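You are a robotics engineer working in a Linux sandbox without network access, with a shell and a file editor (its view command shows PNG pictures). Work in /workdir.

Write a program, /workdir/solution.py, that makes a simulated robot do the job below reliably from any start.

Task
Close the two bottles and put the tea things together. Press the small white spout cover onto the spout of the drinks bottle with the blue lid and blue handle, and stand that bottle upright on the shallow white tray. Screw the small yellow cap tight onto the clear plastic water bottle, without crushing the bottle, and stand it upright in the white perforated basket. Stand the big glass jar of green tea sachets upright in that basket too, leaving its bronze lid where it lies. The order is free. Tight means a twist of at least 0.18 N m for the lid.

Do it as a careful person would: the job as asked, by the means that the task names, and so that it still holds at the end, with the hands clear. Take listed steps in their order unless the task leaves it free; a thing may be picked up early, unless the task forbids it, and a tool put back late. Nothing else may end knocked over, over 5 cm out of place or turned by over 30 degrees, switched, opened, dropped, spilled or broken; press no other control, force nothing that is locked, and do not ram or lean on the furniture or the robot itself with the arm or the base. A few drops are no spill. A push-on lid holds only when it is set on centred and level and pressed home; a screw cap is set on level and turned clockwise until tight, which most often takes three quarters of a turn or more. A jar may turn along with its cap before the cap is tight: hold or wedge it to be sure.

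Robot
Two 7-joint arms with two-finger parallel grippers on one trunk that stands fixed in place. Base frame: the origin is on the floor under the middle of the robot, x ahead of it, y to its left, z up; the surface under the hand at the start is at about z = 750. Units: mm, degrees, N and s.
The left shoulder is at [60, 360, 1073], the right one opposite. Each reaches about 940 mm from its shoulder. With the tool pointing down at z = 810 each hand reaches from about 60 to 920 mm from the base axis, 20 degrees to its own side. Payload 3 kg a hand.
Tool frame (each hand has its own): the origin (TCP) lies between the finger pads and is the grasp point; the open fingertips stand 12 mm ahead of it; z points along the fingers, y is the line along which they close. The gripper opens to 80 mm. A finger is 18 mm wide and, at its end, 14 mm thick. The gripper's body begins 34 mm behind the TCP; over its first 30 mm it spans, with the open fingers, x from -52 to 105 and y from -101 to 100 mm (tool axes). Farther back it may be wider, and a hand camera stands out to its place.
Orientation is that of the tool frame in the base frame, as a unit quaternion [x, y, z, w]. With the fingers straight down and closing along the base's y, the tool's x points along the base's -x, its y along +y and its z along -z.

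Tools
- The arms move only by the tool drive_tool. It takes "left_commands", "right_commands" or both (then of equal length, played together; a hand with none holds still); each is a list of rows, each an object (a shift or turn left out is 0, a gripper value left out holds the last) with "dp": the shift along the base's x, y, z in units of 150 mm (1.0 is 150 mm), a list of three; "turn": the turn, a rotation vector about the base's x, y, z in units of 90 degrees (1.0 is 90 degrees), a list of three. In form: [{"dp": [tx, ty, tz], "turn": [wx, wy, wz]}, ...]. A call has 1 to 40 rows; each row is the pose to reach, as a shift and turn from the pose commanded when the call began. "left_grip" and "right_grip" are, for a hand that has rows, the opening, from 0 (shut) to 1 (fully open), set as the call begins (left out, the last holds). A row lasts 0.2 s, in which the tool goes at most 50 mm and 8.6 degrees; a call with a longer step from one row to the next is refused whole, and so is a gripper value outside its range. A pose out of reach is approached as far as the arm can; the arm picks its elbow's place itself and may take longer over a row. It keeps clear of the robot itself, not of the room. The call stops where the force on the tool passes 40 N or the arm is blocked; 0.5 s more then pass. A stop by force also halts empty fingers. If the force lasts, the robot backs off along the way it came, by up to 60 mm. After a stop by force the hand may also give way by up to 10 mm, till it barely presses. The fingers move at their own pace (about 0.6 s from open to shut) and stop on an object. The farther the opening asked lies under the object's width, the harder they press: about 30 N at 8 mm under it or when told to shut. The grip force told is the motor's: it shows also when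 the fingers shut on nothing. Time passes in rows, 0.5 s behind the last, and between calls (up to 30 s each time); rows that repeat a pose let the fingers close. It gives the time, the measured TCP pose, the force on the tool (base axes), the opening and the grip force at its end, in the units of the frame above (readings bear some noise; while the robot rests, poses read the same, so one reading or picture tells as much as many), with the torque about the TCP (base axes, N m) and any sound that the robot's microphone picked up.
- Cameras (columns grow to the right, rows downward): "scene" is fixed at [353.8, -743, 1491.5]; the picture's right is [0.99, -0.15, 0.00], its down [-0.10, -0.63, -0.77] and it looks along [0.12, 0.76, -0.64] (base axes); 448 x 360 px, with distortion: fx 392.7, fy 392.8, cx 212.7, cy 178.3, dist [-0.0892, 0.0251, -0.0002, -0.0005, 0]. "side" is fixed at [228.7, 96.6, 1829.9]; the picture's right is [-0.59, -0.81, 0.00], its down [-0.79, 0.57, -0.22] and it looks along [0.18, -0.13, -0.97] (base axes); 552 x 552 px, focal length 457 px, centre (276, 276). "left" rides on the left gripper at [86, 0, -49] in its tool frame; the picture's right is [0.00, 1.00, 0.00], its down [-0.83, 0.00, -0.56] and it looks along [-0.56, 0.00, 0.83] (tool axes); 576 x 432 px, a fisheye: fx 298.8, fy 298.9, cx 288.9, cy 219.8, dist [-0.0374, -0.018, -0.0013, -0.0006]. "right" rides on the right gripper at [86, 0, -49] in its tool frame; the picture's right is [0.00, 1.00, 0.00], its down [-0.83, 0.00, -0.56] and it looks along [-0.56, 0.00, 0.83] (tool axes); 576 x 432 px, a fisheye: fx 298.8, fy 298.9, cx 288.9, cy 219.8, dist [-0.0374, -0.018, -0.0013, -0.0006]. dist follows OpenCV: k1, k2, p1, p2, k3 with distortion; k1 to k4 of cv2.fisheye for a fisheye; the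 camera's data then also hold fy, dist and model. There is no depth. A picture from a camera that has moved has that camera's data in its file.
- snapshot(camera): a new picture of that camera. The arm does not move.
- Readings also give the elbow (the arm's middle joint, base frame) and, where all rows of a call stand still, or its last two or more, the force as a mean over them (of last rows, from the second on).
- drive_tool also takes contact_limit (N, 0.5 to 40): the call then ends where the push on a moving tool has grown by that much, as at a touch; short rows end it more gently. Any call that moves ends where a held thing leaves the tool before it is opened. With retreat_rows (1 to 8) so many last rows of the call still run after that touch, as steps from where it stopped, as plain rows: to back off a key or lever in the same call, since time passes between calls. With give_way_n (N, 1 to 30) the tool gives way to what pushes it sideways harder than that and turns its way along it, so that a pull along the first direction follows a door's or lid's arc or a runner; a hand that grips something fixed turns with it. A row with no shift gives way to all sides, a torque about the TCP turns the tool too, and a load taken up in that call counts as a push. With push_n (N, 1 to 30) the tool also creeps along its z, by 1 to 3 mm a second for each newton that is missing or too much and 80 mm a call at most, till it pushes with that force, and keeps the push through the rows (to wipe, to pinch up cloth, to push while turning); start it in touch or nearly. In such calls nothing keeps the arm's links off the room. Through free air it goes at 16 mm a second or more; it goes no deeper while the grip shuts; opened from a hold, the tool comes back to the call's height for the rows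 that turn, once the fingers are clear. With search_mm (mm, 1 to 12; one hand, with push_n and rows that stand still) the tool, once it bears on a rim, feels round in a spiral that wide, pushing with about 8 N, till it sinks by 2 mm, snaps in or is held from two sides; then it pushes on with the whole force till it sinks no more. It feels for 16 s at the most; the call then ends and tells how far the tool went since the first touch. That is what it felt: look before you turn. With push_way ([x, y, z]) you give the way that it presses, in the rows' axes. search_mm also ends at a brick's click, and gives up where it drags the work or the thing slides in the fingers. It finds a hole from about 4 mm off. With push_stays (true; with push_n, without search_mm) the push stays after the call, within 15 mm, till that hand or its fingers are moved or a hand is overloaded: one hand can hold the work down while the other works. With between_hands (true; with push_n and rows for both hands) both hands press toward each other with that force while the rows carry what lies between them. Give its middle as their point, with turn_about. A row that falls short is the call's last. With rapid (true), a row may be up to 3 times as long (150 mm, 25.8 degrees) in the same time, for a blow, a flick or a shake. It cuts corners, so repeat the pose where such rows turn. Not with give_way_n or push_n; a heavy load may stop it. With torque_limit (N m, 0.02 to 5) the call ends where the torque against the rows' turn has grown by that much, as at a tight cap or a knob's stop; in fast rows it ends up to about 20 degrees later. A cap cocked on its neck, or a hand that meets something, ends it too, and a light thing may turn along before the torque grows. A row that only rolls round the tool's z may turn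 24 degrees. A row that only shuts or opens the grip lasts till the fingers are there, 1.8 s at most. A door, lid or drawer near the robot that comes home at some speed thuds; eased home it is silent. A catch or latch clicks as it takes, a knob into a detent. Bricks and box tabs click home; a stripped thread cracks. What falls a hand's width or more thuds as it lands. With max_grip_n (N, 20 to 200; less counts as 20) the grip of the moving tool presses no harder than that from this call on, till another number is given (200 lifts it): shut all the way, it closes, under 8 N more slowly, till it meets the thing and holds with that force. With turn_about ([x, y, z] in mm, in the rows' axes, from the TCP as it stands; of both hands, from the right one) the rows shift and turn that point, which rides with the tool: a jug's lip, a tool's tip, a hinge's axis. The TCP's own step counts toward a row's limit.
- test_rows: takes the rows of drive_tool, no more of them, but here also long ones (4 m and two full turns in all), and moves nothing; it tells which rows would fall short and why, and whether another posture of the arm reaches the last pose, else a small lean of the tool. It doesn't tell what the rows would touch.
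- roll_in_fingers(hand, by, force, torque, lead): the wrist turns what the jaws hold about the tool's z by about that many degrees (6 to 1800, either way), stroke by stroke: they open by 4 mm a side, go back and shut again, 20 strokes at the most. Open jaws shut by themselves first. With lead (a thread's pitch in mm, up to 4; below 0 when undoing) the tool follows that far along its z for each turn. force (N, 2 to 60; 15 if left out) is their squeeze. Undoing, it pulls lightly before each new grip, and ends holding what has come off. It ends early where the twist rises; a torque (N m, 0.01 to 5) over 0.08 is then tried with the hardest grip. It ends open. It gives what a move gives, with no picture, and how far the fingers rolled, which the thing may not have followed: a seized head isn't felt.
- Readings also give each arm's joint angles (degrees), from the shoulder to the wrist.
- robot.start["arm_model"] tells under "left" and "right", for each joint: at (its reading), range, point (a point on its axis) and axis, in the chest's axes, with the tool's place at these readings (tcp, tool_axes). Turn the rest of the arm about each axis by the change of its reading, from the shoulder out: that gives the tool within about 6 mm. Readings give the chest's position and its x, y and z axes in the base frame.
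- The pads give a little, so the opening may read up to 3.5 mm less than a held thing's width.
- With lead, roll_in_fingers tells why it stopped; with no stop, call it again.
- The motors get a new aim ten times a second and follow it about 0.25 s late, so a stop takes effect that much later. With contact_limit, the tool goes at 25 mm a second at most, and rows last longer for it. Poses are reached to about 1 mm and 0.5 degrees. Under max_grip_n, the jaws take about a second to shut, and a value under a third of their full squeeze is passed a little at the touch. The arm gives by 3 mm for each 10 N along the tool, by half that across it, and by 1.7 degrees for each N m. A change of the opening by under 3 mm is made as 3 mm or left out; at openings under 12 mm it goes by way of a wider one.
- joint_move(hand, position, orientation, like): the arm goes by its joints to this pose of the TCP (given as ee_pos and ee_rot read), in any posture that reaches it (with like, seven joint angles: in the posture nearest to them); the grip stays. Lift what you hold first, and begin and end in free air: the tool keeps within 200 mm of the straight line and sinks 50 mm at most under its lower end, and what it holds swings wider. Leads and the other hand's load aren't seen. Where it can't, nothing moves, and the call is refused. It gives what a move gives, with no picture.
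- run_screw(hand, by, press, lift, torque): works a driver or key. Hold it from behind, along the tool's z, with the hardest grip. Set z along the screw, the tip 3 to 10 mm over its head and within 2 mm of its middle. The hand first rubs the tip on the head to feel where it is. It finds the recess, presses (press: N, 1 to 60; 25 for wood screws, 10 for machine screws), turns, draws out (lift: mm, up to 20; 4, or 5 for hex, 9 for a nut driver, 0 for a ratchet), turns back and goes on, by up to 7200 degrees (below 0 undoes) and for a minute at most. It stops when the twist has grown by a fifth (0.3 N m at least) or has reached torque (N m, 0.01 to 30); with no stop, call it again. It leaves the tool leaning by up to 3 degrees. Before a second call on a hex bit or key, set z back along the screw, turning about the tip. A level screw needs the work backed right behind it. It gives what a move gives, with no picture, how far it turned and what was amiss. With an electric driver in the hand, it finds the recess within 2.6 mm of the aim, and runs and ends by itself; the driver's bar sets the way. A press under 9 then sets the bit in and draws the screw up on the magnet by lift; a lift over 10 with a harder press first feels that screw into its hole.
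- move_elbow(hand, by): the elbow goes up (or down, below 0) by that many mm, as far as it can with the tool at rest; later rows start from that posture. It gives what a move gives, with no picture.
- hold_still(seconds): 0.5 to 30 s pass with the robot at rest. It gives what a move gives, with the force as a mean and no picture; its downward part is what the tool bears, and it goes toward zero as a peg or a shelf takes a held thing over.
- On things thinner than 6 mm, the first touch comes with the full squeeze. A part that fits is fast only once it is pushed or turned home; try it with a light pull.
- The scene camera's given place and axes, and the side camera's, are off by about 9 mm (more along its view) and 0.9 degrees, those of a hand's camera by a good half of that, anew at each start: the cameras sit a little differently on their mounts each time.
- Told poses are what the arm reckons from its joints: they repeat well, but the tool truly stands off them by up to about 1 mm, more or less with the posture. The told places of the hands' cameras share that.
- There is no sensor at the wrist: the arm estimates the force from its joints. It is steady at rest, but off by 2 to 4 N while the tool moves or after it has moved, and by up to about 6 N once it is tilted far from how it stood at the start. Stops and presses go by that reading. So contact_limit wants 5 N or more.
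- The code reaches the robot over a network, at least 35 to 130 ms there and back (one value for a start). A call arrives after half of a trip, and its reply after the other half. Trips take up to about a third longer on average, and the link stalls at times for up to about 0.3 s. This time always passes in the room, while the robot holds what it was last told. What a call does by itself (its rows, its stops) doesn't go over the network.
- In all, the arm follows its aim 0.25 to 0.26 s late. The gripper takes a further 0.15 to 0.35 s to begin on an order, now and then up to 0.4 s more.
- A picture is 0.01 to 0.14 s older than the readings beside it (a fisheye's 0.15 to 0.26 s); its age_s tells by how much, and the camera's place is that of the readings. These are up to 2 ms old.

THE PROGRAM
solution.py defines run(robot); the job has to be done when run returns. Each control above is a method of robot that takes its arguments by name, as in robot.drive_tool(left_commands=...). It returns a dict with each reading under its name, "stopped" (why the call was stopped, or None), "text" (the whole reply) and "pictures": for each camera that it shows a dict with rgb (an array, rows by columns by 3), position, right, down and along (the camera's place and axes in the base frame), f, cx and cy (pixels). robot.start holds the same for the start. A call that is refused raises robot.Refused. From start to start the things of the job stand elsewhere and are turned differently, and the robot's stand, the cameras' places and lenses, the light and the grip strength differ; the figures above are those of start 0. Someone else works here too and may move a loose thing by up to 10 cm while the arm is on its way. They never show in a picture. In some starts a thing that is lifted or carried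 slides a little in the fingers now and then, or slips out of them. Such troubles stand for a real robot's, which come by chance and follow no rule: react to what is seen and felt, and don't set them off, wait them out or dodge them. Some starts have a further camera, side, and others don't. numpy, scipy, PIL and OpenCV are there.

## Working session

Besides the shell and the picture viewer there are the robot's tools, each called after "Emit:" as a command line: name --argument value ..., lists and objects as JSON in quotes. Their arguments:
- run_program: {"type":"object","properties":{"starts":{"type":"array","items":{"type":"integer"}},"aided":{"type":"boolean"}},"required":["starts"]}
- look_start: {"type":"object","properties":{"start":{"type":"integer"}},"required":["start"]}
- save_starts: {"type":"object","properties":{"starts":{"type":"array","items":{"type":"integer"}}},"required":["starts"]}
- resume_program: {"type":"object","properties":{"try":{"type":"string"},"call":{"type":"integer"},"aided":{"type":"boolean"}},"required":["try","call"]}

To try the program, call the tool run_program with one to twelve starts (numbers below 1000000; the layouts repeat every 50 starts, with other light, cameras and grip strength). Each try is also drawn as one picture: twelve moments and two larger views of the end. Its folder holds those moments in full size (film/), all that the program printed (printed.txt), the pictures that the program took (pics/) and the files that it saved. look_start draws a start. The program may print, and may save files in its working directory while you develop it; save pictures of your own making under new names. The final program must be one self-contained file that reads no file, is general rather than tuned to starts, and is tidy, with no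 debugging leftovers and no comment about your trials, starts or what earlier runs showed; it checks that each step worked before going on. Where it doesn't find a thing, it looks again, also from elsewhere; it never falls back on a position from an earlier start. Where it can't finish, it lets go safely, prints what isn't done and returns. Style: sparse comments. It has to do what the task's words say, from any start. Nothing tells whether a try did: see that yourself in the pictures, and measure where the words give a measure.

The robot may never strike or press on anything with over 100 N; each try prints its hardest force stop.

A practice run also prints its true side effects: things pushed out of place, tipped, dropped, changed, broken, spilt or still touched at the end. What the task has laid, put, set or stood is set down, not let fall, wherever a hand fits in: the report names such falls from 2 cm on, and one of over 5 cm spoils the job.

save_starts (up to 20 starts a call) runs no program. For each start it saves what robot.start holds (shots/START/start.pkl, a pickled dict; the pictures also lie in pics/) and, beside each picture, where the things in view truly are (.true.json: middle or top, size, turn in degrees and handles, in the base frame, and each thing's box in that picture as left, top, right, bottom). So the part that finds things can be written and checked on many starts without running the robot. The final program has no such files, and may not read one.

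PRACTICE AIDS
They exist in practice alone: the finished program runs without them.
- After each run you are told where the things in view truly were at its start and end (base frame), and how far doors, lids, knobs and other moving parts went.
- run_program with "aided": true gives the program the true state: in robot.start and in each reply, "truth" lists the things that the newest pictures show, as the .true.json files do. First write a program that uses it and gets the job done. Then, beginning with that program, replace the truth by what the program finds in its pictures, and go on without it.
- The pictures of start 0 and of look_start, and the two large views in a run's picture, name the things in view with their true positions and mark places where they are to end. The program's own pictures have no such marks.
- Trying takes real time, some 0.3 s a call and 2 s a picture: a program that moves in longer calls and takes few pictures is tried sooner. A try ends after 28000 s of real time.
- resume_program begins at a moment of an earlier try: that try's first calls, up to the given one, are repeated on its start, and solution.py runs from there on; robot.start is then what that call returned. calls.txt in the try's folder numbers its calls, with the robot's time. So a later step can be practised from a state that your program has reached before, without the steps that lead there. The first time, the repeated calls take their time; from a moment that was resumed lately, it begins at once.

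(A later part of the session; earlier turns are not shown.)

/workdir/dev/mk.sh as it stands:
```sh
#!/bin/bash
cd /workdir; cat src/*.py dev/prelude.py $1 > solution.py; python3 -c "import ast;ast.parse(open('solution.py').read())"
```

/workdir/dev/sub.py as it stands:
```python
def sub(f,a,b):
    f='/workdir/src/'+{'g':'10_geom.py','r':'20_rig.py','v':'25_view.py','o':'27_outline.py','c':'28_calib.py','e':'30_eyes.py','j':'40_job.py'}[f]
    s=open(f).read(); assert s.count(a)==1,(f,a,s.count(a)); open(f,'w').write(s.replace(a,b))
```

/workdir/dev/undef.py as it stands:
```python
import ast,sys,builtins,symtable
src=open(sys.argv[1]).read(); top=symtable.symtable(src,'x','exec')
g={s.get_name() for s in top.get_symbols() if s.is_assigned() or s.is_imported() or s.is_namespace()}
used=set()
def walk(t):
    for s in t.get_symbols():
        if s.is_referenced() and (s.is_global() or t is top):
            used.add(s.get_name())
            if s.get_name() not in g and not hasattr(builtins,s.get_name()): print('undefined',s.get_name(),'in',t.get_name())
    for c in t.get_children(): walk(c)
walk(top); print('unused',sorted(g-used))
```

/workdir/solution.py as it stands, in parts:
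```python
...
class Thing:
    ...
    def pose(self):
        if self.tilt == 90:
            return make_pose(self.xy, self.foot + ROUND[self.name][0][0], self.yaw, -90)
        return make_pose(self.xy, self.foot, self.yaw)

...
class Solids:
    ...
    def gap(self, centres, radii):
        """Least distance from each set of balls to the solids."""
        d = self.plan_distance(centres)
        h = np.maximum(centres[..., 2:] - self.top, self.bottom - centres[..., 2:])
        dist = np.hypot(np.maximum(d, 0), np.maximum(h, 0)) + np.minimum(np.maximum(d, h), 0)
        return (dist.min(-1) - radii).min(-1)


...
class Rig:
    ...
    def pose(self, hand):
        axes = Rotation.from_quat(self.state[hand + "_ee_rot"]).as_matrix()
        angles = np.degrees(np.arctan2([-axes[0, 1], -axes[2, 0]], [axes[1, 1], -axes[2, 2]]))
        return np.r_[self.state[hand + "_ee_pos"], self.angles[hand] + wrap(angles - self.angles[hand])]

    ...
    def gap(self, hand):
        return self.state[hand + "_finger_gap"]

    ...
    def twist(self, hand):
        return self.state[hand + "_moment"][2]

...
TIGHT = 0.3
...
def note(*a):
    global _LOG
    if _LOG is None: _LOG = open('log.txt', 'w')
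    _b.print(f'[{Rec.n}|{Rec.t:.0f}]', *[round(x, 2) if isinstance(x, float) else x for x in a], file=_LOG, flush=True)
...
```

Emit:
run_program --starts '[0,1,3,6]' --aided true

```text
start 0: the program ran to its end; ended at 244 s after 89 calls; force stops 0; side effects: none; picture: runs/031_start0/film.png
truly, at the start (base frame, mm): blue bottle lid middle [664.0, -179.0, 920.0], turned -168.0 degrees; water bottle middle [823.0, -7.0, 856.0], turned -68.0 degrees; blue drinks bottle middle [645.0, -182.0, 831.0], turned -168.0 degrees; shallow white tray middle [326.0, 175.0, 761.0], turned 6.0 degrees; white basket top [425.0, -151.0, 753.0], turned -76.0 degrees; big glass jar middle [705.0, -38.0, 850.0], turned -90.0 degrees; green bag of rice crackers middle [746.0, -520.0, 1145.0], turned -88.0 degrees; controller thumb stick middle [638.0, -380.0, 802.0], turned to 0.0 degrees (shut 0.0, open 22.0); controller grip button middle [579.0, -368.0, 770.0], slid to -0.0 (shut 0.0, open 3.0); game controller middle [589.0, -374.0, 773.0], turned -88.0 degrees; biscuit tub lid middle [817.0, 389.0, 1025.0], turned -90.0 degrees; white plastic basket middle [425.0, -151.0, 790.0], turned -76.0 degrees; tea sachet middle [673.0, -43.0, 822.0], turned -79.0 degrees; tea sachet middle [716.0, -67.0, 818.0], turned 31.0 degrees; big parcel middle [749.0, -595.0, 1015.0], turned -93.0 degrees; tea sachet middle [701.0, -44.0, 821.0], turned 79.0 degrees
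truly, at the end (base frame, mm): blue bottle lid middle [664.0, -179.0, 920.0], turned -168.0 degrees; water bottle middle [474.0, 322.0, 856.0], turned -115.0 degrees; blue drinks bottle middle [645.0, -182.0, 831.0], turned -168.0 degrees; shallow white tray middle [326.0, 175.0, 761.0], turned 6.0 degrees; white basket top [425.0, -151.0, 753.0], turned -76.0 degrees; big glass jar middle [705.0, -38.0, 850.0], turned -90.0 degrees; lid middle [474.0, 322.0, 960.0], turned -176.0 degrees
truly, parts that move: controller thumb stick turns from 0 (shut) to 22 (open) degrees: 0 at the start, 0 to 0 on the way, 0 at the end; controller grip button slides from 0 (shut) to 3 (open) mm: -0 at the start, -0 to -0 on the way, -0 at the end; controller menu button slides from 0 (shut) to 1 (open) mm: -0 at the start, -0 to -0 on the way, -0 at the end; controller power button slides from 0 (shut) to 1 (open) mm: -0 at the start, -0 to -0 on the way, -0 at the end; phone side key slides from 0 (shut) to 1 (open) mm: -0 at the start, -0 to -0 on the way, -0 at the end

start 1: the program ran to its end; ended at 106 s after 40 calls; force stops 0; side effects: none; picture: runs/031_start1/film.png
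truly, at the start (base frame, mm): blue bottle lid middle [601.0, -55.0, 920.0], turned -76.0 degrees; water bottle middle [889.0, 114.0, 856.0], turned 24.0 degrees; blue drinks bottle middle [605.0, -74.0, 831.0], turned -76.0 degrees; shallow white tray middle [470.0, 287.0, 761.0], turned 2.0 degrees; white basket top [387.0, -120.0, 753.0], turned 84.0 degrees; big glass jar middle [755.0, -38.0, 850.0], turned -90.0 degrees; tall carton inner long flap middle [826.0, 391.0, 1288.0], turned to 168.3 degrees (shut 0.0, open 175.0); biscuit tub lid middle [867.0, 389.0, 1025.0], turned -90.0 degrees; tall carton near short flap middle [734.0, 569.0, 1276.0], turned to -0.0 degrees (shut 0.0, open 175.0); white plastic basket middle [387.0, -120.0, 790.0], turned 84.0 degrees; biscuit tub middle [867.0, 389.0, 966.0], turned -90.0 degrees; tea sachet middle [723.0, -43.0, 822.0], turned -79.0 degrees; tea sachet middle [712.0, -27.0, 819.0], turned 79.0 degrees; tea sachet middle [751.0, -44.0, 821.0], turned 79.0 degrees; tall open carton middle [848.0, 553.0, 1091.0], turned -98.0 degrees; tea sachet middle [766.0, -67.0, 818.0], turned 31.0 degrees
truly, at the end (base frame, mm): blue bottle lid middle [601.0, -55.0, 920.0], turned -76.0 degrees; water bottle middle [425.0, 96.0, 856.0], turned 54.0 degrees; blue drinks bottle middle [605.0, -74.0, 831.0], turned -76.0 degrees; shallow white tray middle [470.0, 287.0, 761.0], turned 2.0 degrees; white basket top [387.0, -120.0, 753.0], turned 84.0 degrees; big glass jar middle [755.0, -38.0, 850.0], turned -90.0 degrees
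truly, parts that move: tall carton inner long flap turns from 0 (shut) to 175 (open) degrees: 168.3 at the start, 168.3 to 168.3 on the way, 168.3 at the end; tall carton near short flap turns from 0 (shut) to 175 (open) degrees: -0 at the start, -0 to -0 on the way, -0 at the end; controller thumb stick turns from 0 (shut) to 22 (open) degrees: 0 at the start, 0 to 0 on the way, 0 at the end; controller grip button slides from 0 (shut) to 3 (open) mm: -0 at the start, -0 to -0 on the way, -0 at the end; controller menu button slides from 0 (shut) to 1 (open) mm: -0 at the start, -0 to -0 on the way, -0 at the end; controller power button slides from 0 (shut) to 1 (open) mm: -0 at the start, -0 to -0 on the way, -0 at the end

start 3: the program ran to its end; ended at 206 s after 76 calls; force stops 0; side effects: none; picture: runs/031_start3/film.png
truly, at the start (base frame, mm): blue bottle lid middle [727.0, -169.0, 920.0], turned -116.0 degrees; water bottle middle [772.0, 224.0, 856.0], turned 104.0 degrees; blue drinks bottle middle [717.0, -186.0, 831.0], turned -116.0 degrees; shallow white tray middle [400.0, 336.0, 761.0], turned 128.0 degrees; white basket top [488.0, -119.0, 753.0], turned 5.0 degrees; big glass jar middle [755.0, 11.0, 850.0], turned -90.0 degrees; white plastic basket middle [488.0, -119.0, 790.0], turned 5.0 degrees; tea sachet middle [723.0, 7.0, 822.0], turned -79.0 degrees; tea sachet middle [712.0, 23.0, 819.0], turned 79.0 degrees; lid middle [630.0, 200.0, 756.0], turned -90.0 degrees; tea sachet middle [751.0, 6.0, 821.0], turned 79.0 degrees; tea sachet middle [766.0, -17.0, 818.0], turned 31.0 degrees; white spout cover middle [590.0, 90.0, 765.0], turned -90.0 degrees; controller thumb stick middle [688.0, -330.0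, 802.0], turned to 0.0 degrees (shut 0.0, open 22.0); tall carton inner long flap middle [826.0, 441.0, 1288.0], turned to 168.3 degrees (shut 0.0, open 175.0); controller grip button middle [629.0, -318.0, 770.0], slid to -0.0 (shut 0.0, open 3.0)
truly, at the end (base frame, mm): blue bottle lid middle [727.0, -169.0, 920.0], turned -116.0 degrees; water bottle middle [523.0, 376.0, 856.0], turned 106.0 degrees; blue drinks bottle middle [717.0, -186.0, 831.0], turned -116.0 degrees; shallow white tray middle [400.0, 336.0, 761.0], turned 128.0 degrees; white basket top [488.0, -119.0, 753.0], turned 5.0 degrees; big glass jar middle [755.0, 11.0, 850.0], turned -90.0 degrees; lid middle [523.0, 376.0, 960.0], turned -176.0 degrees
truly, parts that move: controller thumb stick turns from 0 (shut) to 22 (open) degrees: 0 at the start, 0 to 0 on the way, 0 at the end; tall carton inner long flap turns from 0 (shut) to 175 (open) degrees: 168.3 at the start, 168.3 to 168.3 on the way, 168.3 at the end; controller grip button slides from 0 (shut) to 3 (open) mm: -0 at the start, -0 to -0 on the way, -0 at the end; controller menu button slides from 0 (shut) to 1 (open) mm: -0 at the start, -0 to -0 on the way, -0 at the end; controller power button slides from 0 (shut) to 1 (open) mm: -0 at the start, -0 to -0 on the way, -0 at the end; tall carton near short flap turns from 0 (shut) to 175 (open) degrees: -0 at the start, -0 to -0 on the way, -0 at the end; phone side key slides from 0 (shut) to 1 (open) mm: -0 at the start, -0 to -0 on the way, -0 at the end

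start 6: the program ran to its end; ended at 106 s after 40 calls; force stops 0; side effects: none; picture: runs/031_start6/film.png
truly, at the start (base frame, mm): blue bottle lid middle [672.0, -280.0, 920.0], turned 21.0 degrees; water bottle middle [750.0, 45.0, 856.0], turned 161.0 degrees; blue drinks bottle middle [691.0, -274.0, 831.0], turned 21.0 degrees; shallow white tray middle [570.0, 253.0, 761.0], turned -94.0 degrees; white basket top [466.0, -420.0, 753.0], turned -79.0 degrees; big glass jar middle [805.0, -88.0, 850.0], turned -90.0 degrees; white plastic basket middle [466.0, -420.0, 790.0], turned -79.0 degrees; white spout cover middle [640.0, -10.0, 765.0], turned -90.0 degrees; lid middle [680.0, 100.0, 756.0], turned -90.0 degrees; tea sachet middle [762.0, -77.0, 819.0], turned 79.0 degrees; tall carton inner long flap middle [876.0, 341.0, 1288.0], turned to 168.3 degrees (shut 0.0, open 175.0); tea sachet middle [773.0, -93.0, 822.0], turned -79.0 degrees; tea sachet middle [798.0, -56.0, 818.0], turned -154.0 degrees; tea sachet middle [801.0, -94.0, 821.0], turned 79.0 degrees
truly, at the end (base frame, mm): blue bottle lid middle [672.0, -280.0, 920.0], turned 21.0 degrees; water bottle middle [500.0, 21.0, 856.0], turned 161.0 degrees; blue drinks bottle middle [691.0, -274.0, 831.0], turned 21.0 degrees; shallow white tray middle [570.0, 253.0, 761.0], turned -94.0 degrees; white basket top [466.0, -420.0, 753.0], turned -79.0 degrees; big glass jar middle [805.0, -88.0, 850.0], turned -90.0 degrees; white plastic basket middle [466.0, -420.0, 790.0], turned -79.0 degrees
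truly, parts that move: tall carton inner long flap turns from 0 (shut) to 175 (open) degrees: 168.3 at the start, 168.3 to 168.3 on the way, 168.3 at the end; tall carton near short flap turns from 0 (shut) to 175 (open) degrees: -0 at the start, -0 to -0 on the way, -0 at the end; controller thumb stick turns from 0 (shut) to 22 (open) degrees: 0 at the start, 0 to 0 on the way, 0 at the end; controller grip button slides from 0 (shut) to 3 (open) mm: -0 at the start, -0 to -0 on the way, -0 at the end; controller menu button slides from 0 (shut) to 1 (open) mm: -0 at the start, -0 to -0 on the way, -0 at the end; controller power button slides from 0 (shut) to 1 (open) mm: -0 at the start, -0 to -0 on the way, -0 at the end
```

```bash
cd /workdir && for s in 0 1 3 6; do echo == $s; grep -v "water/capped\|blue/spout\|hollow\|unwind" runs/031_start$s/log.txt | awk -F'[][|]' '$2>=32' | cut -c1-420; done
```

```text
== 0
[32|82]   see water [823.7  -7.3]   score 2.81 [ 0.7 -0.3] 
[38|99] set down water True [-0.3 -0.6  0.2 -0.  -0. ] 26.0
[44|113] station [472.9 320.1] right 80.0 -135
[44|113] LEAN -12
[46|118]   see cap [579.7 150.1]   score 2.17 [-0.3  0.1] 
[48|120]   see cap [579.8 150.1]   score 2.14 [-0.2  0.1] 
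[52|130] MOVED lid [580.0, 150.0, 816.0] -> [494.0, 285.0, 1020.0] yaw -90.0 127.0 tilt 9 L [494.4, 286.1, 1028.8] R [259.8, -529.5, 1149.4]
[53|131] MOVED lid [494.0, 285.0, 1020.0] -> [471.0, 319.0, 1072.0] yaw 127.0 91.0 tilt 12 L [472.9, 320.6, 1080.6] R [259.5, -529.5, 1149.4]
[54|131]   see water [474.1 321.3]   score 2.19 [ 0.1 -0.7] 
[56|137]   see water [473.6 321.6]   score 2.01 [-0.4 -0.4] 
[59|143] hold right [472.8 318.1 882.5  80.   79.9] F [-0.8, 2.2, 0.9] M [-0.13, 0.07, -0.01] gap 60.5 gf 17.2 q [  74   49  -22   93  149   50 -145] 
[61|145]   see water [473.7 321.2]   score 2.34 [-0.3 -0.8] 
[63|146]   see water [473.1 320.8]   score 2.19 [-0.9 -0.2] 
[63|146]   slide cap [2.5 2.5 2.4] 0.37 true [-1.7 -1.6 -5.5] 12
[68|151] MOVED lid [470.0, 317.0, 972.0] -> [469.0, 317.0, 969.0] yaw 90.0 91.0 tilt 4 L [470.5, 317.7, 977.6] R [473.1, 318.2, 882.6]
[68|151] seat cap 9.48 [2.5 2.5 2.4]
[69|169] searched [-0.4 -1.3  9.2  0.5  0.2]
[73|172]   see water [474.3 321.2]   score 2.56 [ 0.3 -0.8] 
[75|173]   see water [474.4 321.3]   score 2.11 [ 0.4 -0.7] 
[75|173]   slide cap [-3.8 -3.8 -4. ] 0.45 true [-1.4 -0.8 -3.1] 5
[77|176] seat cap 4.8 [-3.8 -3.8 -4. ]
[78|186] MOVED lid [477.0, 324.0, 971.0] -> [474.0, 322.0, 963.0] yaw 92.0 91.0 tilt 0 L [474.9, 323.4, 971.8] R [473.4, 318.1, 882.1]
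[78|186] STOP stopped in row 5 (left hand): it sank and bears again, or is held from two sides; the commanded pose is now the measured one
[78|186] searched [-3.3 -1.7 -2.7  0.2  0. ]
[80|222] STOP the twist at the wrist rose to the torque asked for
[80|222] ROLLTEXT ['t: 222.1', 'fingers rolled: 245.0', 'strokes: 4', 'stopped: the twist at the wrist rose to the torque asked for'] [474.3 321.8 968.7 -44.9  -0.4]
[80|222] rolled 245.0 the twist at the wrist rose to the torque asked for 
[80|222]     T cap [474.0, 322.0, 960.0] yaw -174.0 tilt 0 [954.0, 967.0]
[80|222]     T water [474.0, 322.0, 857.0] yaw -115.0 tilt 0 [750.0, 963.0]
[82|226] twist 0.31 0.1 [474.3 321.8 968.7 -47.2  -0.3] 30.6
[87|234]   see water [474.  322.3] closed  score 2.21 [0.  0.3] 
[87|234]     T cap [474.0, 322.0, 960.0] yaw -176.0 tilt 0 [954.0, 967.0]
[87|234]     T water [474.0, 322.0, 856.0] yaw -115.0 tilt 0 [750.0, 963.0]
[89|244] {'cap'}
[89|244]     T cap [474.0, 322.0, 960.0] yaw -176.0 tilt 0 [954.0, 967.0]
[89|244]     T water [474.0, 322.0, 856.0] yaw -115.0 tilt 0 [750.0, 963.0]
== 1
[32|83]   see water [887.6 113.2]   score 3.2 [-1.4 -0.8] 
[37|99] set down water True [0.6 0.  0.9 0.  0.1] 25.9
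[40|106] station [422.4  94.7] left -80.0 45
[40|106] LEAN 10
[40|106] SETBACK there is no clear way for the right hand
[40|106] set()
[40|106]     T cap [630.0, 150.0, 756.0] yaw -90.0 tilt 0 [750.0, 763.0]
[40|106]     T water [425.0, 96.0, 856.0] yaw 54.0 tilt 0 [750.0, 963.0]
== 3
[32|79]   see water [771.8 224.2]   score 1.96 [-0.2  0.2] 
[37|92] set down water True [ 0.3  0.5 -0.4  0.1  0.1] 25.6
[40|98] station [523.1 370.5] right 100.0 -135
[40|98] LEAN 6
[42|104]   see cap [629.7 200.2]   score 2.23 [-0.3  0.2] 
[44|105]   see cap [629.7 200.2]   score 2.25 [-0.3  0.2] 
[48|117] MOVED lid [630.0, 200.0, 817.0] -> [497.0, 337.0, 1121.0] yaw -90.0 132.0 tilt 6 L [497.3, 337.1, 1129.9] R [259.9, -530.0, 1150.4]
[50|119]   see water [523.1 370.9]   score 2.42 [ 0.1 -0.1] 
[52|125]   see water [522.5 370.7]   score 2.38 [-0.5 -0.3] 
[55|131] hold right [522.6 367.8 882.8 100.1  80. ] F [-0.2, 2.5, -2.8] M [0.42, 0.28, 0.12] gap 62.1 gf 16.8 q [  61   65  -17   63  120   59 -126] 
[57|132]   see water [524.2 370.5]   score 2.48 [ 0.2 -0.5] 
[59|133]   see water [523.9 370.7]   score 1.93 [-0.1 -0.3] 
[59|133]   slide cap [-2.7 -2.6 -4.8] 0.43 true [ 0.1  0.3 -4.1] 6
[64|139] seat cap 5.25 [-2.7 -2.6 -4.8]
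[65|148] MOVED lid [527.0, 374.0, 971.0] -> [523.0, 373.0, 963.0] yaw 94.0 94.0 tilt 1 L [522.5, 372.5, 972.7] R [522.4, 368.3, 882.6]
[65|148] STOP stopped in row 5 (left hand): it sank and bears again, or is held from two sides; the commanded pose is now the measured one
[65|148] searched [-4.  -0.8 -2.5 -0.1 -0.1]
[67|185] STOP the twist at the wrist rose to the torque asked for
[67|185] ROLLTEXT ['t: 185.0', 'fingers rolled: 259.0', 'strokes: 4', 'stopped: the twist at the wrist rose to the torque asked for'] [523.8 371.7 969.8  13.3  -0.2]
[67|185] rolled 259.0 the twist at the wrist rose to the torque asked for 
[67|185]     T cap [524.0, 368.0, 961.0] yaw -175.0 tilt 2 [954.0, 968.0]
[67|185]     T water [524.0, 372.0, 857.0] yaw 106.0 tilt 2 [749.0, 965.0]
[69|189] twist 0.35 0.44 [524.1 371.6 969.8  11.   -0.3] 30.4
[70|191] MOVED water bottle [524.0, 371.0, 857.0] -> [524.0, 372.0, 857.0] yaw 106.0 106.0 tilt 3 L [523.8, 372.1, 969.8] R [522.4, 368.3, 882.8]
[70|191] MOVED lid [524.0, 371.0, 960.0] -> [524.0, 367.0, 961.0] yaw -177.0 -176.0 tilt 3 L [523.8, 372.1, 969.8] R [522.4, 368.3, 882.8]
[72|194] MOVED water bottle [524.0, 372.0, 857.0] -> [523.0, 376.0, 856.0] yaw 106.0 106.0 tilt 0 L [524.0, 371.8, 1029.9] R [522.3, 368.5, 882.8]
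[72|194] MOVED lid [524.0, 368.0, 961.0] -> [523.0, 376.0, 960.0] yaw -176.0 -176.0 tilt 0 L [524.0, 371.8, 1029.9] R [522.3, 368.5, 882.8]
[74|196]   see water [523.1 376.7] closed  score 1.92 [0.1 0.7] 
[74|196]     T cap [523.0, 376.0, 960.0] yaw -176.0 tilt 0 [953.0, 966.0]
[74|196]     T water [523.0, 376.0, 856.0] yaw 106.0 tilt 0 [750.0, 963.0]
[76|206] {'cap'}
[76|206]     T cap [523.0, 376.0, 960.0] yaw -176.0 tilt 0 [953.0, 966.0]
[76|206]     T water [523.0, 376.0, 856.0] yaw 106.0 tilt 0 [750.0, 963.0]
== 6
[32|85]   see water [750.5  45.4]   score 2.63 [0.5 0.4] 
[37|98] set down water True [ 0.3  0.2 -0.3 -0.1 -0. ] 25.7
[40|106] station [499.7  20. ] left -80.0 45
[40|106] LEAN 15
[40|106] SETBACK there is no clear way for the right hand
[40|106] set()
[40|106]     T cap [680.0, 100.0, 756.0] yaw -90.0 tilt 0 [750.0, 763.0]
[40|106]     T water [500.0, 21.0, 856.0] yaw 161.0 tilt 0 [750.0, 963.0]
```

```bash
cd /workdir/dev && cat > /tmp/ed.py <<'EOF'
from sub import sub
sub('j','''            rest = rig.twist(holder)
''','''            rest = rig.twist(hand) - rig.twist(holder)
''')
sub('j','''                note('twist', rest - rig.twist(holder), rig.twist(hand), rig.pose(hand), rig.gap(hand))  #D
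                if rest - rig.twist(holder) > TIGHT:
''','''                note('twist', (rig.twist(hand) - rig.twist(holder) - rest) / 2, rig.twist(hand), rig.twist(holder), rig.pose(hand), rig.gap(hand))  #D
                if (rig.twist(hand) - rig.twist(holder) - rest) / 2 > TIGHT:
''')
sub('j','then turn on until the holding hand feels that it is tight.','then turn on until the two hands feel that it is tight.')
EOF
PYTHONPATH=. python3 /tmp/ed.py; cd ..; dev/mk.sh dev/empty.py; python3 dev/undef.py solution.py
```

```text
unused ['_time', 'load_job', 'run']
```

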